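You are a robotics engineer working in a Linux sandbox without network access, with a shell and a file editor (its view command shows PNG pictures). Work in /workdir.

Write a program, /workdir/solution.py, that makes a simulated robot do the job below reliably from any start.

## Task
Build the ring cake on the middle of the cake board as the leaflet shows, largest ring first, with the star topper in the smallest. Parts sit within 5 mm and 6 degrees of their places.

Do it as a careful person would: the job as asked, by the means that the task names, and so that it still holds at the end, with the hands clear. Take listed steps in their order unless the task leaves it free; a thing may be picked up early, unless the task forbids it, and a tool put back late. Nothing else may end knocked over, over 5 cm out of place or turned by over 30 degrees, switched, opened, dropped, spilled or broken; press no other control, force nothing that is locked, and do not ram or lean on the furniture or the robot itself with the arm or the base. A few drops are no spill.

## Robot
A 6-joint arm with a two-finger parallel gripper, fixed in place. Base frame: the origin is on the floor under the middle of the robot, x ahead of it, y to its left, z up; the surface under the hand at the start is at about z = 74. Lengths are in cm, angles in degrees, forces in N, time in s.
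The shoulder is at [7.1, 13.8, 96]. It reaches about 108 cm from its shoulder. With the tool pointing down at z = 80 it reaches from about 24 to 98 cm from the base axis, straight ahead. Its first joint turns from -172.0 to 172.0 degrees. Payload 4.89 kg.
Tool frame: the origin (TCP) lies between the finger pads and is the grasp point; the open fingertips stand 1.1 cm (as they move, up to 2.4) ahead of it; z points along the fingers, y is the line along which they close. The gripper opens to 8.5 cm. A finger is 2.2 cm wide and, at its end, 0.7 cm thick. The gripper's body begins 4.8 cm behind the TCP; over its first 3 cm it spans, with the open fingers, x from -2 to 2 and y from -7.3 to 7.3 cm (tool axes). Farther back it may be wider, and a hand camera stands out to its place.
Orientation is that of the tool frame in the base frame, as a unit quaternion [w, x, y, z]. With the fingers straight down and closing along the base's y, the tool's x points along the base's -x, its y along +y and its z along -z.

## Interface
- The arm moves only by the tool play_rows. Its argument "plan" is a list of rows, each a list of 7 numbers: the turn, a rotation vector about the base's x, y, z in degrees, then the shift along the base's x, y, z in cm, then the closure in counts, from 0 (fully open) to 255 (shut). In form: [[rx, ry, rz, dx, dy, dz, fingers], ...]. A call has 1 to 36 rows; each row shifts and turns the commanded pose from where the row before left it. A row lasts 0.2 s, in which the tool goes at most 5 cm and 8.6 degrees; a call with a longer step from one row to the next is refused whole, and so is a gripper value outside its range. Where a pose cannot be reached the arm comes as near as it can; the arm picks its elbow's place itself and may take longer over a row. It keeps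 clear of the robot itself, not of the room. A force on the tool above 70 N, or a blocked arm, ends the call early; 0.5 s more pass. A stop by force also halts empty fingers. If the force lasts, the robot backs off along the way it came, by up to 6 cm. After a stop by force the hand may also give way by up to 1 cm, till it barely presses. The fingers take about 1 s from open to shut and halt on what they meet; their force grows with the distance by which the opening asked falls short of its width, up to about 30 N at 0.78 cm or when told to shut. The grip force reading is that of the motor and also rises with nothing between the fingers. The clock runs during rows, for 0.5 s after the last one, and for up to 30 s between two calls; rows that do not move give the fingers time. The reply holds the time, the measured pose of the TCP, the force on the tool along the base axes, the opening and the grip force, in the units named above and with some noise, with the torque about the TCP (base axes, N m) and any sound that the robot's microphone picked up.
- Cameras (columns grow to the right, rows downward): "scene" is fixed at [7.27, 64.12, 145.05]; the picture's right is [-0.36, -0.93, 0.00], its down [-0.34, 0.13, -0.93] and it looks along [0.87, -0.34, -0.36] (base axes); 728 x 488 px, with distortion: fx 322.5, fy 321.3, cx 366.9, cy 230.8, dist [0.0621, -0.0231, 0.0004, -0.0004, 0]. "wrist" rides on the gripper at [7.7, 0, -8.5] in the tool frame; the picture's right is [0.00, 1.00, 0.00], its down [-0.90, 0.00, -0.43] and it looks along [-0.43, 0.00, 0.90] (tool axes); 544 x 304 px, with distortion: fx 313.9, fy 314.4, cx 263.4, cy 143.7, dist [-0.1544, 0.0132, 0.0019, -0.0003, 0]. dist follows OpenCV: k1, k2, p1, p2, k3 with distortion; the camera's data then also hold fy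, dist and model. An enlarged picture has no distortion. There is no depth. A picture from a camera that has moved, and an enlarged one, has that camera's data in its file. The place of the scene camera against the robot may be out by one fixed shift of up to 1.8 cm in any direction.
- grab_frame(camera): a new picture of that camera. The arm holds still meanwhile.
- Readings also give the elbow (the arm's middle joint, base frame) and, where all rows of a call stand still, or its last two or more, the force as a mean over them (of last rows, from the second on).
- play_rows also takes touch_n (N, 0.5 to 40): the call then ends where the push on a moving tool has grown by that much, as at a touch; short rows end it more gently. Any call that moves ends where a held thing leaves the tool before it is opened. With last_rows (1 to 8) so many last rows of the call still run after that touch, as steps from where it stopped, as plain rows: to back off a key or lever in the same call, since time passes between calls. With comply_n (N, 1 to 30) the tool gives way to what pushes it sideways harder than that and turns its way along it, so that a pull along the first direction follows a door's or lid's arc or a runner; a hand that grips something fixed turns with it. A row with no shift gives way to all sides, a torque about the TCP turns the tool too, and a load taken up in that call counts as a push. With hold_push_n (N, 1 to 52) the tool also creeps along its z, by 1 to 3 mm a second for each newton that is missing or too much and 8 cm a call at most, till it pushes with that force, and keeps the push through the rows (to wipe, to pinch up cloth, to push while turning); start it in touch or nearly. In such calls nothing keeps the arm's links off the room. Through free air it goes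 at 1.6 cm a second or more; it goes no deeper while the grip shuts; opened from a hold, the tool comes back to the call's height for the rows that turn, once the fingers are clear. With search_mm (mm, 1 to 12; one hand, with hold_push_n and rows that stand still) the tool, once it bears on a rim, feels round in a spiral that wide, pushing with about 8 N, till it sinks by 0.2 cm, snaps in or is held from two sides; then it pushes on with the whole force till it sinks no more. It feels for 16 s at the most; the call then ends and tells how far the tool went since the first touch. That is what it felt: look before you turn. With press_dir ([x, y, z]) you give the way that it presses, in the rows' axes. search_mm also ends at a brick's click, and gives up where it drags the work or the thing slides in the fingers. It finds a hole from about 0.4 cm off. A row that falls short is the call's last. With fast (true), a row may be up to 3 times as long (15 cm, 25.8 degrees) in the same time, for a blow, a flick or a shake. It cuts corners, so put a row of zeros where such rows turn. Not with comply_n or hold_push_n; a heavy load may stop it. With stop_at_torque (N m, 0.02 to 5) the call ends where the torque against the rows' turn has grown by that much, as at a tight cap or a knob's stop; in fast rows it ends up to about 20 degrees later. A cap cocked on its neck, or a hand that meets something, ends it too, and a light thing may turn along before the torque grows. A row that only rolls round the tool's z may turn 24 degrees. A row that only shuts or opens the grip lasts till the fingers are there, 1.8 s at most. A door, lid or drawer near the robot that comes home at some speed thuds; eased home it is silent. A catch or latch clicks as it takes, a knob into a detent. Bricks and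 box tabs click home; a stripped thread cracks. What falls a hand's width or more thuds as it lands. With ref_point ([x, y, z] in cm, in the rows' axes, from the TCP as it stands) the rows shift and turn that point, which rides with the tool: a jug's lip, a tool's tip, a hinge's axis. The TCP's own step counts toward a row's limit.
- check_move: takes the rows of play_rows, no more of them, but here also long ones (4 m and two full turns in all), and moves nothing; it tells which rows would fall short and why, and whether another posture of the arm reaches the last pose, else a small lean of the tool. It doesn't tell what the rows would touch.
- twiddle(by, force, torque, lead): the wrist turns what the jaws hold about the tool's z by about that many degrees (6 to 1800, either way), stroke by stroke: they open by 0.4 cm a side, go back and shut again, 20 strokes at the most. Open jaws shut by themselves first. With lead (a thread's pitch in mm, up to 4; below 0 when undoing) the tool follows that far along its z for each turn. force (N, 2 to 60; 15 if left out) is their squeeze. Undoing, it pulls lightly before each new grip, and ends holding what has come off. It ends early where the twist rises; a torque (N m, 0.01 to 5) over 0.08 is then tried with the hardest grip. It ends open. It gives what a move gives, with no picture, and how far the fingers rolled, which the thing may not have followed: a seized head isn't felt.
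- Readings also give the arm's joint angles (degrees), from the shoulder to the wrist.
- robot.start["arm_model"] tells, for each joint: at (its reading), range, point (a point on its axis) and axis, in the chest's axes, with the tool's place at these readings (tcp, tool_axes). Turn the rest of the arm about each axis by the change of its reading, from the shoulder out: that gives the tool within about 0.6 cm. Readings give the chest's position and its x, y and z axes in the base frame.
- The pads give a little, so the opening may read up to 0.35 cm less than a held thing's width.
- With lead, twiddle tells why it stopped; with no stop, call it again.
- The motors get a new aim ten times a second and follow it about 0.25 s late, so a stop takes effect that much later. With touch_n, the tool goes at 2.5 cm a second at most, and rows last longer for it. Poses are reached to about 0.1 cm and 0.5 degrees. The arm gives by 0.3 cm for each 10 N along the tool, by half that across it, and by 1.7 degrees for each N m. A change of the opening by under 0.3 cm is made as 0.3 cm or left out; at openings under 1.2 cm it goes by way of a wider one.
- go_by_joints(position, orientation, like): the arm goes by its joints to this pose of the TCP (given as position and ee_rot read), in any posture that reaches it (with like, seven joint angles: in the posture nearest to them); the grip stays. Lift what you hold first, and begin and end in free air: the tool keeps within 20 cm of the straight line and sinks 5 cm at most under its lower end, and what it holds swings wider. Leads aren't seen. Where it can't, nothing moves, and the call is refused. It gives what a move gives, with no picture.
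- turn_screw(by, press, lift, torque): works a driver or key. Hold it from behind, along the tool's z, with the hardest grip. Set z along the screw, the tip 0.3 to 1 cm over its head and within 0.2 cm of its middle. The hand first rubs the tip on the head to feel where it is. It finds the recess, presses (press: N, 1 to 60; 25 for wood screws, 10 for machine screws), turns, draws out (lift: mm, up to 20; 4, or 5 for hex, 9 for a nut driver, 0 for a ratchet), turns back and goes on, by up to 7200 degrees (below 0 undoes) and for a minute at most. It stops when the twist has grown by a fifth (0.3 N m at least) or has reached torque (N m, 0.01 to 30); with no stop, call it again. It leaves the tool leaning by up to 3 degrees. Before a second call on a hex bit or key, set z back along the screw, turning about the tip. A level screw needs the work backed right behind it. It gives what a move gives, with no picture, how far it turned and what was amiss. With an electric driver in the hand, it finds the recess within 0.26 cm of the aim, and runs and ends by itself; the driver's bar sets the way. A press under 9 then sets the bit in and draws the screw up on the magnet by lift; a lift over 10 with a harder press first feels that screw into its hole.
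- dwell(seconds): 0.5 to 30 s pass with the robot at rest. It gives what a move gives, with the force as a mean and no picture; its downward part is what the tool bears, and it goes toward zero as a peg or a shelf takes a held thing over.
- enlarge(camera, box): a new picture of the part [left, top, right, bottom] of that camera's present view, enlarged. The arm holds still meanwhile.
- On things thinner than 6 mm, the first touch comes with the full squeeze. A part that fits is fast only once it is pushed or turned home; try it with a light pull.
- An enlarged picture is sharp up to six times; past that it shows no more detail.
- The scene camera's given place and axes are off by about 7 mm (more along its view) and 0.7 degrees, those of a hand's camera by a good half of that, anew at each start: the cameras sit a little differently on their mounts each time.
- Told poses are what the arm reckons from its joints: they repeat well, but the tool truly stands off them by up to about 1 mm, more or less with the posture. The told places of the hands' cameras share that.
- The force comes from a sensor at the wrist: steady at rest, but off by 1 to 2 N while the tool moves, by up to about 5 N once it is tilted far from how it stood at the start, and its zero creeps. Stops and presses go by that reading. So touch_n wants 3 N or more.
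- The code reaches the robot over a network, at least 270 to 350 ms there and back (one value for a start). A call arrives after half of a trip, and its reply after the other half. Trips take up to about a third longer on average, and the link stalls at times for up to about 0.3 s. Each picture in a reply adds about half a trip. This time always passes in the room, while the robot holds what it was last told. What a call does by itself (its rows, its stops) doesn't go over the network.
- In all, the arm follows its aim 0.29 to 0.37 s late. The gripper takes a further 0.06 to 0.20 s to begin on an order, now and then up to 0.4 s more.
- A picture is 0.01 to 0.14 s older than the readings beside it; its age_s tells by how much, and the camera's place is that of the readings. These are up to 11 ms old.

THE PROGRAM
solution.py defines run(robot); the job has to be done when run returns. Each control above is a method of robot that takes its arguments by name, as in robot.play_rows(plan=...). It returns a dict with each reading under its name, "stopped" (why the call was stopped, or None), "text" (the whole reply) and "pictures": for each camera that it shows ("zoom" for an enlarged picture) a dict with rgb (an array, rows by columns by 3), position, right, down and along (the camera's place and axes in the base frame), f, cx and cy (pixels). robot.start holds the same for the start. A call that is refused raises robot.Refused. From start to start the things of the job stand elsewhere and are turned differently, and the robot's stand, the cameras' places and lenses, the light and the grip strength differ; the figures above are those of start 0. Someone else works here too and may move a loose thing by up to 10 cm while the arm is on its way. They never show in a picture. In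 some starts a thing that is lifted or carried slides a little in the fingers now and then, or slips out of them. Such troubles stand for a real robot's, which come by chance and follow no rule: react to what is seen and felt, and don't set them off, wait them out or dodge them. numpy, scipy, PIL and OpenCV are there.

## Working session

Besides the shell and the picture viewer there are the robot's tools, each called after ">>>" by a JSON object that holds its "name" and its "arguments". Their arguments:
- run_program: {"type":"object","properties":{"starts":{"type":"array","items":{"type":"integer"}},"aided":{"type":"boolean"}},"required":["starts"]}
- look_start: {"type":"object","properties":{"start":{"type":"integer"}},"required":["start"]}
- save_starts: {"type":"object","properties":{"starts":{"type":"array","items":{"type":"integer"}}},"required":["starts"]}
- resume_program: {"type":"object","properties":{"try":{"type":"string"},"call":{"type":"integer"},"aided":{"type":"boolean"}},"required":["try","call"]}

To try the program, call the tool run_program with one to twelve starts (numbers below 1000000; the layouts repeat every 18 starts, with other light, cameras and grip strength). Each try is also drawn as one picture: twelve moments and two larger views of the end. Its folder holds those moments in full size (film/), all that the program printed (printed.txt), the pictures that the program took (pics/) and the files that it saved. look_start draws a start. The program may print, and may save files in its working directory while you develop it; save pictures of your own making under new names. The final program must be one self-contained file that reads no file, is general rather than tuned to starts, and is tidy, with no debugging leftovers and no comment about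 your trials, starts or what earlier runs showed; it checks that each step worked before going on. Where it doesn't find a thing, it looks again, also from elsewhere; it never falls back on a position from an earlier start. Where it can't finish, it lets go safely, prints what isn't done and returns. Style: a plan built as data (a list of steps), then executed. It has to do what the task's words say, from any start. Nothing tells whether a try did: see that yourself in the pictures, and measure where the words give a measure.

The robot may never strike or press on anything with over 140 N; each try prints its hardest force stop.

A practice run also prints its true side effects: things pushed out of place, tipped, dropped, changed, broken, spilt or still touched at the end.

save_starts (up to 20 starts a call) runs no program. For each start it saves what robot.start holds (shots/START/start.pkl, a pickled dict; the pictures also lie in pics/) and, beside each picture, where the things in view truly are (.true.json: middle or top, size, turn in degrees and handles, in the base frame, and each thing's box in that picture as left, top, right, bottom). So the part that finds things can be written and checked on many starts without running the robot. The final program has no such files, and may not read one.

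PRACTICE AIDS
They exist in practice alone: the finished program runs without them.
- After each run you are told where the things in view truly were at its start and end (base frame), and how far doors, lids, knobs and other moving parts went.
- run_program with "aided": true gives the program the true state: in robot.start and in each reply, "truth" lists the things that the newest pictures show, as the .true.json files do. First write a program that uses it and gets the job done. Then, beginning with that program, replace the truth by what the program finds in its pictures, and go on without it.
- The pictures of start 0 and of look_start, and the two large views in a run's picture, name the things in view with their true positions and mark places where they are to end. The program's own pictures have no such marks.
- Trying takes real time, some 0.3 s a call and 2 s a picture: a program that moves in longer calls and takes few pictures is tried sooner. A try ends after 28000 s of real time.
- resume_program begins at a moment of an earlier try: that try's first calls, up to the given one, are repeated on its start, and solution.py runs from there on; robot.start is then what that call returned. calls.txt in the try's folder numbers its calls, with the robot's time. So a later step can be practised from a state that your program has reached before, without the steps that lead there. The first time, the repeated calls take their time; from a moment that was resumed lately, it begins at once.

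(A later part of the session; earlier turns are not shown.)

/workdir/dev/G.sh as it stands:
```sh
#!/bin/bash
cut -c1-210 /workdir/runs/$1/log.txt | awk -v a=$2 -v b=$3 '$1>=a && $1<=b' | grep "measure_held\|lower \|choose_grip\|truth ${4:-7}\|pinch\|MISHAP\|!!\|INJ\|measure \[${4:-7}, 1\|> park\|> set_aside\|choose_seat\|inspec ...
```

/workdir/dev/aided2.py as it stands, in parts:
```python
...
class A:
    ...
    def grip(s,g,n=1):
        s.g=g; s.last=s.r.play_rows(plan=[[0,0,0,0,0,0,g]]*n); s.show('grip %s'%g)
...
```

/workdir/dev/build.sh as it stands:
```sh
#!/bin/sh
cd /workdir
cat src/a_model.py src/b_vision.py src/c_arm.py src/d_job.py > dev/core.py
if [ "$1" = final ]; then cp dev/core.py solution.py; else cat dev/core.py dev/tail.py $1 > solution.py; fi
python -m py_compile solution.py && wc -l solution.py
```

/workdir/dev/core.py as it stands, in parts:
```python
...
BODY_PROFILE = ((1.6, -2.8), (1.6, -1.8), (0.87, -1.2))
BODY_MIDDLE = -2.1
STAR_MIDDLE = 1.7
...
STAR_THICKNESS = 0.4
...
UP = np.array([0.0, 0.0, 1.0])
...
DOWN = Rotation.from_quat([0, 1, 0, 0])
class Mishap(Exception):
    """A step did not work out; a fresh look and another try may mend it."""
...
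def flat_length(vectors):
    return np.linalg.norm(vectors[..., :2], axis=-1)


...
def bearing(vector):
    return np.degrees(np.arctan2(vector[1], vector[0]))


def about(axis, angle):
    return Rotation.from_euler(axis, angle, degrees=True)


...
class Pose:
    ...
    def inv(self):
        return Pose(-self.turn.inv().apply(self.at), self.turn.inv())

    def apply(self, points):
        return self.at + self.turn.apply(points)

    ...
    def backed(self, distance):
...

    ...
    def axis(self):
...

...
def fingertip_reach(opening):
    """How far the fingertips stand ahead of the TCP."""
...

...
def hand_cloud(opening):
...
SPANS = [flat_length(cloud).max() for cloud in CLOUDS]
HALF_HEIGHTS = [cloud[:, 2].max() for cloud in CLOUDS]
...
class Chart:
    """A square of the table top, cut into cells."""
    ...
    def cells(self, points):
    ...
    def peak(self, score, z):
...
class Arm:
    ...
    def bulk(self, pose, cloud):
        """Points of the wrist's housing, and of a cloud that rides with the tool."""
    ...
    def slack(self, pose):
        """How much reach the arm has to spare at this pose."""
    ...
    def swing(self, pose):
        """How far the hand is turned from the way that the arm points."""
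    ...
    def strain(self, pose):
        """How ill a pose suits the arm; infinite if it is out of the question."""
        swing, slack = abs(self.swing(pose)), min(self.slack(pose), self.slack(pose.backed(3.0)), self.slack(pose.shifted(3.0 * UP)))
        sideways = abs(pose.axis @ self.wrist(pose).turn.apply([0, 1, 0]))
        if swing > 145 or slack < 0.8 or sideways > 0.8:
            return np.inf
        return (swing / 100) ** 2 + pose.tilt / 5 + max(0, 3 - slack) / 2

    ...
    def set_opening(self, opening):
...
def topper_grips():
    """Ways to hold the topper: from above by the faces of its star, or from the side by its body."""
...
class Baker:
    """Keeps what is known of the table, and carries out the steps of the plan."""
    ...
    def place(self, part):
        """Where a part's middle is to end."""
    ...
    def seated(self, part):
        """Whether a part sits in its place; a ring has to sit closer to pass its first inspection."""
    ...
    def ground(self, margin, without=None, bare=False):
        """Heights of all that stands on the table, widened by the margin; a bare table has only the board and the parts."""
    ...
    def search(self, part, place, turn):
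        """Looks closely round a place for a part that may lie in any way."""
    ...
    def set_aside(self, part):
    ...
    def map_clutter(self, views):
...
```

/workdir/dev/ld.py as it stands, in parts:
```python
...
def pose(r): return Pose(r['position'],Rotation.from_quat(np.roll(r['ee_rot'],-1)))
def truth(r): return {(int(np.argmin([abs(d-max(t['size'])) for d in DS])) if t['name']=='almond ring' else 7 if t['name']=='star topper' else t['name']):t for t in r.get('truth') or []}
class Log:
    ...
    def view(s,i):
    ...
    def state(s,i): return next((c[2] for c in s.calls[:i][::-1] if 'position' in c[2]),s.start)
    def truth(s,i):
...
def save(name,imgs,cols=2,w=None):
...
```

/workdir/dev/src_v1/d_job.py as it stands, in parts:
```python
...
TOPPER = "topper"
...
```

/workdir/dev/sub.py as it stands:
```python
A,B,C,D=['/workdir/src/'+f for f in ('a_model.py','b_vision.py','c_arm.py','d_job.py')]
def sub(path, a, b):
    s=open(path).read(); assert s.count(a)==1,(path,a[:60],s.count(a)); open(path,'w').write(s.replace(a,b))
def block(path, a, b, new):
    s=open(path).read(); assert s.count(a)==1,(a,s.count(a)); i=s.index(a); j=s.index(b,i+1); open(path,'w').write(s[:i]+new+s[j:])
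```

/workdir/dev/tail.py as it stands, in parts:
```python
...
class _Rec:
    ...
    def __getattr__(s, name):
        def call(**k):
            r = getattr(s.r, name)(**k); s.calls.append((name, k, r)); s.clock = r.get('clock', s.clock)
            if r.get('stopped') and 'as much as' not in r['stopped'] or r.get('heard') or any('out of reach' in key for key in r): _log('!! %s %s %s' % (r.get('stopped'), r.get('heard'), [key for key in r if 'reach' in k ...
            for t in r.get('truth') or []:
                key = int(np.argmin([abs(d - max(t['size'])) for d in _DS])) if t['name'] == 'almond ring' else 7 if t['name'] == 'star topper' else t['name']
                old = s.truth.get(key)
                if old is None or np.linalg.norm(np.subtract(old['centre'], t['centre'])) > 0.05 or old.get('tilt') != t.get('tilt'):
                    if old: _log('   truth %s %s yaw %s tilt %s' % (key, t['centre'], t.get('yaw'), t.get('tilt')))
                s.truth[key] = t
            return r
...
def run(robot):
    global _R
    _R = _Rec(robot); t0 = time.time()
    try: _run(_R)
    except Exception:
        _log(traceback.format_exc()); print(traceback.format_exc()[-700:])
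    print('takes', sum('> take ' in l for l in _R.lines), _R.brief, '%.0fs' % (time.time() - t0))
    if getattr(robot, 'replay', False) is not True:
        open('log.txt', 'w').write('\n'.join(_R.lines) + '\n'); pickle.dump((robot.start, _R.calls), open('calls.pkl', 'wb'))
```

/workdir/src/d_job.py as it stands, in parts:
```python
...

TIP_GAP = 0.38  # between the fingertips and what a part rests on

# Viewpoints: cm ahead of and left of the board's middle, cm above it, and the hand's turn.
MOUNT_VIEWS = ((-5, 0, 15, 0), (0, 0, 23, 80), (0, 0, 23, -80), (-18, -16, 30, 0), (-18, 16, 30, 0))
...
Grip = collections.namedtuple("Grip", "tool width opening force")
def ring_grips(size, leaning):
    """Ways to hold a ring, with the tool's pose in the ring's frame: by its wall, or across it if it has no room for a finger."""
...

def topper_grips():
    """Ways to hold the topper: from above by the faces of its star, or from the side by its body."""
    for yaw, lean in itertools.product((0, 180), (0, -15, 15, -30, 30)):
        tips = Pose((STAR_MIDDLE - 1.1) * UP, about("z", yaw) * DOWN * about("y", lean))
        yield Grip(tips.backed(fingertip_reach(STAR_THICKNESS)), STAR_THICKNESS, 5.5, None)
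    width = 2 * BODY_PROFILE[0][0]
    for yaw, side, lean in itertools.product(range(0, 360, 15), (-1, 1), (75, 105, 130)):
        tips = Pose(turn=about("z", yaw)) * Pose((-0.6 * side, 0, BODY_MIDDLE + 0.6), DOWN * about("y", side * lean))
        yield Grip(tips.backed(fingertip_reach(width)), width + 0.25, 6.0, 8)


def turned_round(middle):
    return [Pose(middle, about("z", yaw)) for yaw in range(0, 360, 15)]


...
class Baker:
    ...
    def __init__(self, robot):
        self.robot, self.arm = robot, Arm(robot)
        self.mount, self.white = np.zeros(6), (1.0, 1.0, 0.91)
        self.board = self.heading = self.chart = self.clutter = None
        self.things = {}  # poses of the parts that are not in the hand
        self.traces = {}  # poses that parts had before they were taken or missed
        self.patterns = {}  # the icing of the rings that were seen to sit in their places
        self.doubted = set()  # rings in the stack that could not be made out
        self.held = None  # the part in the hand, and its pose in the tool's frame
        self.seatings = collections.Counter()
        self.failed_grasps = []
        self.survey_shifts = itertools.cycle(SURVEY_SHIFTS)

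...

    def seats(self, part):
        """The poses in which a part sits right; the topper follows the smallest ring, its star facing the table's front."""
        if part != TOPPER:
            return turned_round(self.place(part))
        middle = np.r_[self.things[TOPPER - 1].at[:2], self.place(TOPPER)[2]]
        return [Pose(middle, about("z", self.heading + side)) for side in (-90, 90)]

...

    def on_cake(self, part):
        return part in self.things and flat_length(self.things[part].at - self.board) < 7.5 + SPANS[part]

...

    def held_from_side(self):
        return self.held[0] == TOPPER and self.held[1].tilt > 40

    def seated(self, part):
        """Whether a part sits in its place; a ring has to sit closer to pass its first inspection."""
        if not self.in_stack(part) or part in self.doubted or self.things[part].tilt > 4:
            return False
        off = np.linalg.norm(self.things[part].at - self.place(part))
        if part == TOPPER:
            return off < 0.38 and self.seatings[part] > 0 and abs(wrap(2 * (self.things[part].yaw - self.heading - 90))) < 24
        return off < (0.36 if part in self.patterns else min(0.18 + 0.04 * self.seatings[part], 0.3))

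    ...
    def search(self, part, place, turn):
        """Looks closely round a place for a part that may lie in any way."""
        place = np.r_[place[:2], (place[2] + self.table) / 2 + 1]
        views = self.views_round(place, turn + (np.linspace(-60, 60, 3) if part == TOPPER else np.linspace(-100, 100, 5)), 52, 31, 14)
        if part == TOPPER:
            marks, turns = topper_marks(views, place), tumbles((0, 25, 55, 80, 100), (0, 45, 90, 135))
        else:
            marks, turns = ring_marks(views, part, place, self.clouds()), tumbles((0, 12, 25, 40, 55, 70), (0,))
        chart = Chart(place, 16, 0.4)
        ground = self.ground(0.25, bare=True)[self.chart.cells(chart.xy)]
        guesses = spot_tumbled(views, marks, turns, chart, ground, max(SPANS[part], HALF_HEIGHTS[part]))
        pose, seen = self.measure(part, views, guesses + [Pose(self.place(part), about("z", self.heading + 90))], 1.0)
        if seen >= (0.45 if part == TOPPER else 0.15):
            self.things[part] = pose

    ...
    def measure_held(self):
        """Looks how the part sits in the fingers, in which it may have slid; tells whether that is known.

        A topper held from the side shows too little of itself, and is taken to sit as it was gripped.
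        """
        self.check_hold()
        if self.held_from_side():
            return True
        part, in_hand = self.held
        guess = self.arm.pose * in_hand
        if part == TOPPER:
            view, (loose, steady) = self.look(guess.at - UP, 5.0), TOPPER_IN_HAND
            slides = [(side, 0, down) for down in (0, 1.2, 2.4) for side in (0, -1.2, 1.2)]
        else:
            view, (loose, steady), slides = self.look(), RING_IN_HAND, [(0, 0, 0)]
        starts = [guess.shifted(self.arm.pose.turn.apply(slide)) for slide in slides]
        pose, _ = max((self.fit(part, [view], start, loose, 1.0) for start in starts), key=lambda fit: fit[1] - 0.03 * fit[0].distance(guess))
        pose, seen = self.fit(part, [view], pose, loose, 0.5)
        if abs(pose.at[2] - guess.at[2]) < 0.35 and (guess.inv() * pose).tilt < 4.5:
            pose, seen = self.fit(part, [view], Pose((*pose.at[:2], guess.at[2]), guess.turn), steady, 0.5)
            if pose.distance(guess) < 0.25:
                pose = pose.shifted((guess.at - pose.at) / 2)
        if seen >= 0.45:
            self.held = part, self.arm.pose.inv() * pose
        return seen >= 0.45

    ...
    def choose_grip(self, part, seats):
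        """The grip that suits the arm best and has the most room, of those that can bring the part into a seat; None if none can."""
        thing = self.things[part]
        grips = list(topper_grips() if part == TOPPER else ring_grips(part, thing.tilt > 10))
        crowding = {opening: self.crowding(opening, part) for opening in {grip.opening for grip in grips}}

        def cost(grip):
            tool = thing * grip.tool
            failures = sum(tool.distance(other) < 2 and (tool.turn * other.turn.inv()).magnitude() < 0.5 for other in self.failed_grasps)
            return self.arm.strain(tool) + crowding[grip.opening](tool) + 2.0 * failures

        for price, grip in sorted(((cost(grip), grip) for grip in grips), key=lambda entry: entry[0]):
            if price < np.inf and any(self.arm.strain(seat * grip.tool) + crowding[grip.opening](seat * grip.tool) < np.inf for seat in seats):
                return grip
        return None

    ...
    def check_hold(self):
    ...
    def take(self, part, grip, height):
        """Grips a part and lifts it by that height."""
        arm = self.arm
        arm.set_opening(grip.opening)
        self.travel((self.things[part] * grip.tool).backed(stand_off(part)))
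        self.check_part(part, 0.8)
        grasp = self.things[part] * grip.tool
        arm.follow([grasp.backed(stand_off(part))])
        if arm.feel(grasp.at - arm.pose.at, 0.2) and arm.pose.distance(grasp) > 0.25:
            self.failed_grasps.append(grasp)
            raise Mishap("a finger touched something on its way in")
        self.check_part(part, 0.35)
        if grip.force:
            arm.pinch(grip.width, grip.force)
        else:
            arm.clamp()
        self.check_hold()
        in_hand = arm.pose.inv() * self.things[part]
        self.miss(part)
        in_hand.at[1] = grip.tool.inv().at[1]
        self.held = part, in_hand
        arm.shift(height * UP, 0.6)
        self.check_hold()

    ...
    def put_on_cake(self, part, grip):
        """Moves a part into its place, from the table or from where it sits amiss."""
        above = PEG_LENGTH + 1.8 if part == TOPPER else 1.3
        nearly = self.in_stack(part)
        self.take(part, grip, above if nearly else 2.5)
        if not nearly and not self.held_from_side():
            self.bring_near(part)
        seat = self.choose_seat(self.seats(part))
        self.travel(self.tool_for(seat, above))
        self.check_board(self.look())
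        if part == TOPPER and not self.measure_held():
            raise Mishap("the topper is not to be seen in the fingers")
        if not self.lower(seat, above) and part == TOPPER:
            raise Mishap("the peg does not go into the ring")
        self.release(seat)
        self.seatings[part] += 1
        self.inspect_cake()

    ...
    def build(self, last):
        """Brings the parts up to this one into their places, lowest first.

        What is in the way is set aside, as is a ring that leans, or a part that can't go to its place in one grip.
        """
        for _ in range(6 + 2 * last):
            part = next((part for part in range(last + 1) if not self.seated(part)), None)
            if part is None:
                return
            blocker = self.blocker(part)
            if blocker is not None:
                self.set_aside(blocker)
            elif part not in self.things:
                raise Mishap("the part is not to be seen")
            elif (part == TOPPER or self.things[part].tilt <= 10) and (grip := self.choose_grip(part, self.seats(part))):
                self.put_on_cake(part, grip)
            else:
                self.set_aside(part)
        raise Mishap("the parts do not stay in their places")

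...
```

View /workdir/pics/a.png

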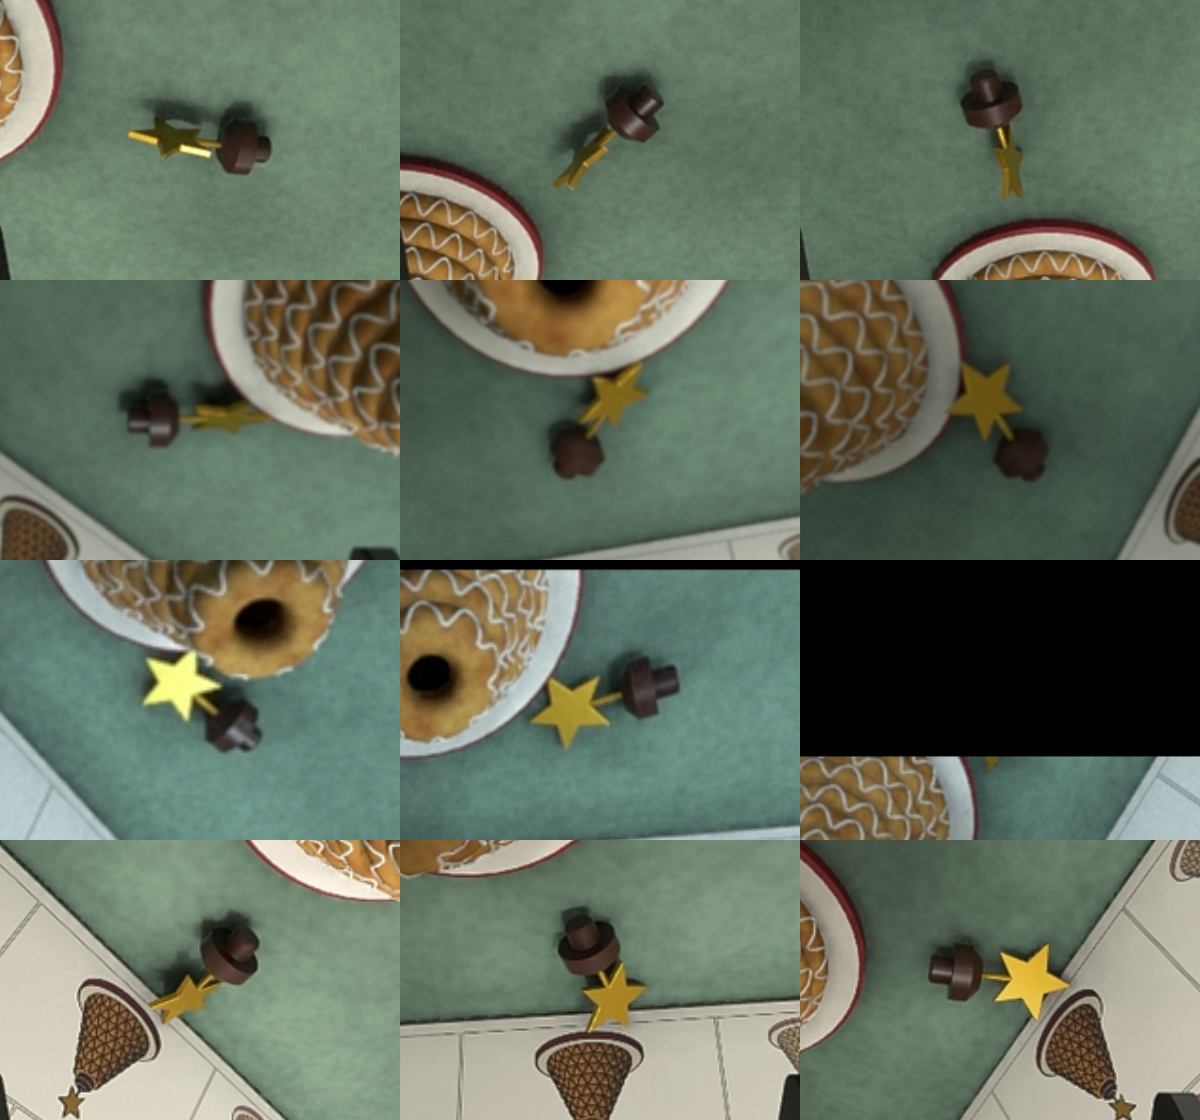

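```bash
cd /workdir/dev && cat > z5.py <<'E'
import glob,re,numpy as np
rows=[]
for f in sorted(glob.glob('/workdir/runs/02[0-9]_*/log.txt')):
    t=None; insearch=False
    for l in open(f):
        m=re.search(r'truth 7 \[([^\]]+)\]',l)
        if m: t=np.array(m.group(1).split(','),float)
        m=re.search(r'measure \[7, 1.0\] -> \(P\(\[([^\]]+)\][^)]*\), ([0-9.e-]+)\)',l)
        if m and t is not None:
            rows.append((float(m.group(2)),np.linalg.norm(np.array(m.group(1).split(),float)-t),f[14:26],l.split()[0]))
good=np.array([r[0] for r in rows if r[1]<0.8]); bad=sorted([r for r in rows if r[1]>=0.8],reverse=True)
print(len(good),np.sort(good)[:25].round(2)); print(len(bad),[(round(r[0],2),round(float(r[1]),1),r[2],r[3]) for r in bad[:14]])
E
python z5.py; cat > z6.py <<'E'
from ld import *
import sys
def setup(run,end):
    L=Log(run)
    class R: start=L.start
    b=Baker(R); b.board=L.board; b.chart=Chart(b.board,56); b.mount=L.mount
    l=[l for l in L.lines if 'survey [] -> None' in l and int(l.split()[0])<=end][-1]
    b.heading=float(l.split('None')[1].split(']')[1].split()[0])
    fr=[i for i in L.frames if i<=end and i+1 not in L.zooms][-6:]
    views=[L.view(i) for i in fr]
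    b.things={k:Pose(b.place(k)) for k in range(7)}
    t=np.array(L.truth(end)[7]['centre'])
    zs=[z for z in L.zooms if z<=end][-5:-2]
    b.clutter=np.zeros(1); b.map_clutter(views)
    b.views_round=lambda *a:[L.view(z) for z in zs]
    b.search(7,t,0); b.map_clutter(views); b.arm.pose=pose(L.state(end))
    return b
if __name__=='__main__':
  imgs=[]
  for run,end in (('028_start28',977),('028_start35',535),('028_start19',715)):
    b=setup(run,end); th=b.things[7]; print(run,th,th.axis)
    g0=b.ground(0.25,7)
    for g in topper_grips():
        tool=th*g.tool
        if g.force and tool.axis[2]<-0.5 and abs(tool.turn.apply([0,1,0])[2])<0.2:
            p=b.arm.bulk(tool,hand_cloud(g.opening)); d=g0[b.chart.cells(p)]-p[:,2]; k=d.argmax()
            print('  lean %.0f x.z %.1f tilt %.0f swing %.0f slack %.1f strain %.1f depth %.1f at'%(np.degrees(np.arccos(-g.tool.axis[2])),g.tool.turn.apply([1,0,0])[2],tool.tilt,b.arm.swing(tool),b.arm.slack(tool),b.arm.strain(tool),d[k]),tool.inv().apply(p[k]).round(1),p[k].round(1))
    im=cv2.applyColorMap(np.uint8(np.clip((b.ground(0)-b.table)*10+20,0,255)*(b.clutter>0)),cv2.COLORMAP_TURBO)[::-1,::-1,::-1]; imgs.append(np.ascontiguousarray(im))
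  save('a.png',imgs,3)
E
python z6.py
```

```text
237 [0.31 0.31 0.33 0.34 0.35 0.37 0.37 0.38 0.41 0.41 0.45 0.46 0.46 0.46
 0.47 0.47 0.48 0.48 0.48 0.48 0.48 0.49 0.49 0.49 0.49]
22 [(0.6, 2.9, '028_start19/', '3567'), (0.55, 2.8, '028_start19/', '5669'), (0.55, 2.8, '028_start19/', '2620'), (0.53, 2.8, '028_start19/', '2104'), (0.52, 2.9, '028_start19/', '3408'), (0.52, 2.8, '028_start19/', '1243'), (0.48, 2.8, '028_start19/', '3787'), (0.27, 27.3, '028_start19/', '3719'), (0.26, 90.0, '028_start20/', '610'), (0.26, 89.2, '028_start20/', '770'), (0.24, 87.8, '028_start20/', '738'), (0.21, 28.9, '028_start19/', '4874'), (0.21, 90.0, '028_start20/', '802'), (0.2, 93.2, '028_start20/', '642')]
028_start28 P([ 46.81 -74.7   75.33] y-88 t86.2) [ 0.05  1.   -0.07]
  lean 75 x.z 1.0 tilt 20 swing -31 slack 15.2 strain 4.2 depth 6.0 at [ 9.4 -4.5 -6.5] [ 42.1 -64.2  79.6]
  lean 105 x.z 1.0 tilt 14 swing -30 slack 3.3 strain 2.9 depth 0.9 at [ 9.4 -4.5 -6.5] [ 41.2 -68.5  84.7]
  lean 130 x.z 0.8 tilt 37 swing -30 slack -8.1 strain inf depth 22.7 at [-3.8  6.1 -4.8] [ 52.1 -83.8  79.2]
  lean 75 x.z 1.0 tilt 20 swing -32 slack 11.8 strain 4.1 depth 3.3 at [ 9.4 -4.5 -6.5] [ 43.6 -64.2  80.8]
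  lean 105 x.z 1.0 tilt 13 swing -31 slack -0.1 strain inf depth 21.7 at [-3.8  7.3 -4.8] [ 54.4 -81.8  80.2]
  lean 130 x.z 0.8 tilt 37 swing -31 slack -10.7 strain inf depth 24.4 at [-3.8  7.3 -4.8] [ 53.9 -84.   77.5]
  lean 75 x.z -1.0 tilt 20 swing 149 slack 15.2 strain inf depth 3.0 at [-3.8  6.1 -4.8] [ 40.3 -70.   79.6]
  lean 105 x.z -1.0 tilt 14 swing 150 slack 3.3 strain inf depth 20.1 at [10.5 -1.9 -6.5] [ 47.3 -88.3  81.8]
  lean 130 x.z -0.8 tilt 37 swing 150 slack -8.1 strain inf depth 26.1 at [10.5  0.6 -6.5] [ 45.5 -89.9  75.8]
  lean 75 x.z -1.0 tilt 20 swing 148 slack 11.8 strain inf depth 15.9 at [10.5 -4.5 -6.5] [ 52.2 -83.6  86. ]
  lean 105 x.z -1.0 tilt 13 swing 149 slack -0.1 strain inf depth 21.7 at [ 3.8 -7.3 -4.8] [ 54.4 -81.8  80.2]
  lean 130 x.z -0.8 tilt 37 swing 149 slack -10.7 strain inf depth 26.6 at [10.5 -4.5 -6.5] [ 50.4 -90.2  75.3]
028_start35 P([83.47 -0.14 75.41] y-164 t87.0) [ 0.94  0.34 -0.05]
  lean 75 x.z -1.0 tilt 19 swing 21 slack 9.4 strain 3.8 depth 22.2 at [-1.8 -5.  -2.7] [86.8 -3.9 79.7]
  lean 105 x.z -1.0 tilt 13 swing 21 slack 22.9 strain 2.6 depth 4.1 at [10.5 -0.6 -6.5] [70.7 -5.  81.5]
  lean 130 x.z -0.8 tilt 37 swing 21 slack 31.0 strain 7.5 depth 10.0 at [10.5  0.6 -6.5] [68.9 -4.8 75.7]
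  lean 75 x.z -1.0 tilt 21 swing 20 slack 6.8 strain 4.2 depth 24.0 at [-1.8 -5.  -2.3] [86.9 -4.8 77.9]
  lean 105 x.z -1.0 tilt 16 swing 20 slack 20.5 strain 3.2 depth 4.6 at [10.5 -1.9 -6.5] [71.6 -7.5 81. ]
  lean 130 x.z -0.8 tilt 38 swing 21 slack 29.5 strain 7.7 depth 10.5 at [10.5 -3.2 -6.5] [70.1 -8.3 75.1]
  lean 75 x.z 1.0 tilt 19 swing -159 slack 9.4 strain inf depth 22.2 at [ 1.8  5.  -2.7] [86.8 -3.9 79.7]
  lean 105 x.z 1.0 tilt 13 swing -159 slack 22.9 strain inf depth 17.0 at [ 8.3 -4.5 -6.5] [86.1  6.5 84.9]
  lean 130 x.z 0.8 tilt 37 swing -159 slack 31.0 strain inf depth 2.3 at [ -5.    0.  -11.9] [70.  -4.4 83.3]
  lean 75 x.z 1.0 tilt 21 swing -160 slack 6.8 strain inf depth 24.0 at [ 1.8  5.  -2.3] [86.9 -4.8 77.9]
  lean 105 x.z 1.0 tilt 16 swing -160 slack 20.5 strain inf depth 18.2 at [ 5.1  4.5 -6.5] [87.  -5.3 83.8]
  lean 130 x.z 0.8 tilt 38 swing -159 slack 29.5 strain inf depth 14.6 at [10.5  4.5 -6.5] [87.1 -6.  87.4]
028_start19 P([77.39 -7.14 75.8 ] y148 t87.3) [ 0.84 -0.54  0.05]
  lean 75 x.z -1.0 tilt 12 swing -28 slack 17.5 strain 2.6 depth -1.3 at [-1.2 -3.8  2. ] [ 75.1 -10.1  75.2]
  lean 105 x.z -1.0 tilt 18 swing -28 slack 30.0 strain 3.6 depth -1.2 at [ 1.2 -3.8  2. ] [73.1 -8.8 75.1]
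  lean 130 x.z -0.8 tilt 43 swing -28 slack 35.8 strain 8.6 depth -0.6 at [10.5 -1.9 -6.5] [63.6 -0.4 74.5]
  lean 75 x.z 1.0 tilt 12 swing 152 slack 17.5 strain inf depth -1.3 at [1.1 3.8 2. ] [ 75.1 -10.1  75.2]
  lean 105 x.z 1.0 tilt 18 swing 152 slack 30.0 strain inf depth -1.2 at [-1.2  3.8  2. ] [73.1 -8.8 75.1]
  lean 130 x.z 0.8 tilt 43 swing 152 slack 35.8 strain inf depth -0.6 at [-1.2  3.8  2. ] [73.2 -8.8 74.5]
```

View /workdir/pics/a.png

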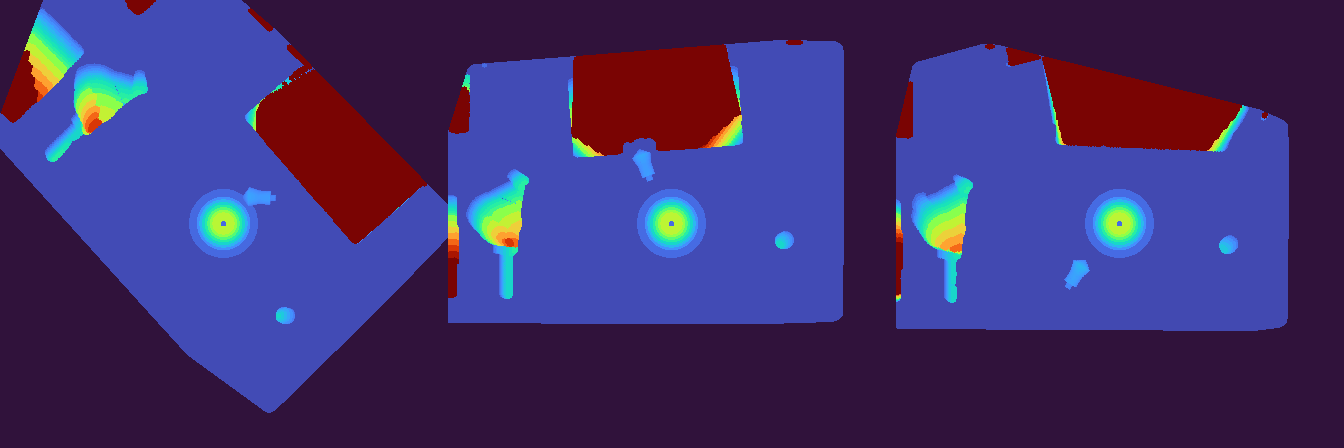

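```bash
cd /workdir && cat > dev/e32.py <<'E'
from sub import *
block(D,'def topper_grips():','def turned_round','''def star_grips():
    """Ways to hold the topper from above, by the faces of its star."""
    for yaw, lean in itertools.product((0, 180), (0, -15, 15, -30, 30)):
        tips = Pose((STAR_MIDDLE - 1.1) * UP, about("z", yaw) * DOWN * about("y", lean))
        yield Grip(tips.backed(fingertip_reach(STAR_THICKNESS)), STAR_THICKNESS, 5.5, None)


def body_grips():
    """Ways to hold a fallen topper by its body: the least lean serves to stand it up, the others to move it as it lies."""
    width = 2 * BODY_PROFILE[0][0]
    for yaw, lean in itertools.product(range(0, 360, 15), (-75, -105, 105, -130, 130)):
        tips = Pose(turn=about("z", yaw)) * Pose((-0.6 * np.sign(lean), 0, BODY_MIDDLE + 0.6), DOWN * about("y", lean))
        yield Grip(tips.backed(fingertip_reach(width)), width + 0.25, 6.0, 8)


''')
block(D,'    def seats(self, part):','    def on_cake','''    def last_seen(self, part):
        return self.things.get(part) or self.traces[part]

    def fallen(self, part):
        return part == TOPPER and self.last_seen(part).tilt > 45

    def seats(self, part):
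        """The poses in which a part sits right.

        The topper follows the smallest ring, its star facing the table's front; a fallen one first goes in at any turn.
        """
        if part != TOPPER:
            return turned_round(self.place(part))
        middle = np.r_[self.things[TOPPER - 1].at[:2], self.place(TOPPER)[2]]
        return turned_round(middle) if self.fallen(part) else [Pose(middle, about("z", self.heading + side)) for side in (-90, 90)]

    def parking(self, part):
        """Poses on a roomy spot of the table near the hand; a fallen topper stays on its side, its star away from the robot."""
        chart, was = self.chart, self.last_seen(part)
        bare = abs(self.ground(0) - self.table) < 0.1
        room = cv2.distanceTransform(bare.astype(np.uint8), cv2.DIST_L2, 5) * chart.pitch
        awkward = np.maximum(abs(flat_length(chart.xy - self.arm.shoulder[:2]) - 61) - 15, 0)
        score = np.minimum(room, SPANS[part] + HALF_HEIGHTS[part] + 3.75) - awkward - 0.04 * flat_length(chart.xy - self.arm.pose.at[:2])
        spot = chart.peak(score, self.table)[0]
        if not self.fallen(part):
            return turned_round(spot + HALF_HEIGHTS[part] * UP)
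        turns = [about("z", bearing(spot - self.arm.shoulder) - bearing(was.axis) + off) * was.turn for off in range(-60, 61, 15)]
        return [Pose(spot + BODY_PROFILE[0][0] * UP, turn).backed(BODY_MIDDLE) for turn in turns]

''')
block(D,'    def held_from_side','    def seated','')
sub(D,'''        self.check_hold()
        if self.held_from_side():
            return True
        part, in_hand = self.held
''','''        self.check_hold()
        part, in_hand = self.held
        if self.fallen(part):
            return True
''')
sub(D,"A topper held from the side shows","A topper held by its body shows")
sub(D,'not self.held_from_side()','not self.fallen(part)')
sub(D,'''        grips = list(topper_grips() if part == TOPPER else ring_grips(part, thing.tilt > 10))''','''        grips = list(ring_grips(part, thing.tilt > 10) if part != TOPPER else body_grips() if self.fallen(part) else star_grips())''')
sub(D,'''(0.45 if part == TOPPER else 0.15)''','''(0.34 if part == TOPPER else 0.15)''')
sub(C,'''or sideways > 0.8:''','''or sideways > 0.8 or pose.axis[2] > -0.2:''')
sub(D,'''        for _ in range(6 + 2 * last):
            part =''','''        while self.takes < MOST_TAKES:
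            part =''')
sub(D,'''        arm = self.arm
        arm.set_opening(grip.opening)
''','''        arm = self.arm
        self.takes += 1
        arm.set_opening(grip.opening)
''')
sub(D,'''        self.seatings = collections.Counter()
''','''        self.takes, self.seatings = 0, collections.Counter()
''')
sub(D,'''TIP_GAP = 0.38  # between the fingertips and what a part rests on
''','''TIP_GAP = 0.38  # between the fingertips and what a part rests on
MOST_TAKES = 50
''')
sub('/workdir/dev/tail.py','''        def call(**k):
''','''        def call(**k):
            if time.time() - _T0 > 2700: raise RuntimeError('dev time cap')
''')
sub('/workdir/dev/tail.py','''    global _R
''','''    global _R, _T0
    _T0 = time.time()
''')
E
cd dev && python e32.py && sed -n '/def build/,/def withdraw/p' ../src/d_job.py && ./build.sh dev/slip4.py && sed -i 's/topper_grips/body_grips/' z6.py && python z3.py
```

```text
    def build(self, last):
        """Brings the parts up to this one into their places, lowest first.

        What is in the way is set aside, as is a ring that leans, or a part that can't go to its place in one grip.
        """
        while self.takes < MOST_TAKES:
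            part = next((part for part in range(last + 1) if not self.seated(part)), None)
            if part is None:
                return
            blocker = self.blocker(part)
            if blocker is not None:
                self.set_aside(blocker)
            elif part not in self.things:
                raise Mishap("the part is not to be seen")
            elif (part == TOPPER or self.things[part].tilt <= 10) and (grip := self.choose_grip(part, self.seats(part))):
                self.put_on_cake(part, grip)
            else:
                self.set_aside(part)
        raise Mishap("the parts do not stay in their places")

    def withdraw(self):
1494 solution.py
[ 75.07 -18.03  75.17]
(-12, 0) p105/0 p105/0 p105/0 p105/0 p105/0 p105/0 p105/0 D75/0 p105/0 p105/0 p105/0 p105/0
(0, -14) D75/0 p105/0 p105/0 D75/0 p105/0 p105/0 p105/0 D75/0 D75/0 D75/0 D75/0 D75/0
(0, 14) D75/0 D75/0 D75/0 D75/0 D75/0 p105/0 p105/0 p105/0 p105/0 D75/0 p105/0 p105/0
(-3, -25) D75/0 D75/0 D75/0 D75/0 p105/0 p105/0 p105/0 D75/0 D75/0 D75/0 D75/0 p105/0
(8, -20) p105/0 p105/0 D75/0 D75/0 p105/0 p105/0 p105/0 D75/0 D75/0 p105/0 p105/0 p105/0
(-22, -8) D75/0 D75/0 D75/0 D75/0 p105/0 p105/0 p105/0 D75/0 D75/0 D75/0 D75/0 D75/0
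```

```bash
cd /workdir && cat > dev/e33.py <<'E'
from sub import *
sub(D,'''        while self.takes < MOST_TAKES:
            part = next((part for part in range(last + 1) if not self.seated(part)), None)
            if part is None:
                return
            blocker = self.blocker(part)
''','''        while amiss := [part for part in range(last + 1) if not self.seated(part)]:
            part, blocker = amiss[0], self.blocker(amiss[0])
            if self.takes >= MOST_TAKES:
                raise Mishap("the parts do not stay in their places")
''')
sub(D,'''                self.set_aside(part)
        raise Mishap("the parts do not stay in their places")
''','''                self.set_aside(part)
''')
E
cd dev && python e33.py && ./build.sh dev/slip4.py; cd ..; n=$(grep INJECT runs/028_start20/log.txt | tail -1 | awk '{print $1}'); dev/G.sh 028_start20 $((n-12)) $((n+20)) | head; for s in 18 21 22; do grep -c "> set_aside" runs/028_start$s/log.txt; done; grep -h "pinch \[3.45" runs/028*/log.txt | awk '{print $NF}' | sort -n | tr '\n' ' ' | cut -c1-600
```

```text
1492 solution.py
505 measure [7, 1.0] -> (P([ 85.23 -12.79 88.42] y88 t0.0), 0.58) 
505 inspect_cake None 0:0.07 1:0.01 2:0.15 3:0.12 4:0.04 5:0.15 6:0.19 7:0.19 doubt []
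505 choose_grip [7] -> Grip(tool=P([0. 0. 3.11] y-180 t0.0), width=0.4, opening=5.5, force=None) 
512 truth 7 [85.3, -12.8, 88.5] yaw 88.0 tilt 0
513 truth 7 [85.3, -12.9, 91.5] yaw 88.0 tilt 0
514 truth 7 [67.3, -27.2, 80.5] yaw 46.0 tilt 30
515 truth 7 [50.0, -30.6, 33.3] yaw 172.0 tilt 95
516 !! None thud, thud []
516 truth 7 [38.4, -15.5, 1.1] yaw -172.0 tilt 103
517 INJECT 7
2
5
2
15.5) 15.5) 15.6) 16.1) 16.3) 16.3) 16.3) 16.3) 16.3) 16.3) 16.4) 16.4) 16.4) 16.4) 16.4) 16.4) 16.4) 16.4) 16.5) 16.5) 16.5) 16.5) 16.5) 16.6) 16.6) 16.6) 16.6) 16.6) 16.7) 16.7) 16.7) 16.7) 16.7) 16.8) 16.8) 16.8) 16.8) 16.8) 16.8) 16.8) 16.8) 16.8) 16.8) 16.8) 16.8) 16.9) 16.9) 16.9) 16.9) 16.9) 16.9) 16.9) 16.9) 17.0) 17.0) 17.0) 17.0) 17.0) 17.0) 17.1) 17.1) 17.1) 17.1) 17.1) 17.1) 17.1) 17.1) 17.1) 17.2) 17.2) 17.2) 17.2) 17.2) 17.2) 17.2) 17.2) 17.3) 17.3) 17.3) 17.4) 17.4) 17.5) 17.5) 17.8) 17.8) 18.4) 18.4) 18.5) 18.6) 18.7) 18.8) 18.9) 18.9) 19.1) 19.2) 19.3) 19.3) 19.3) 19.3) 19.4) 
```

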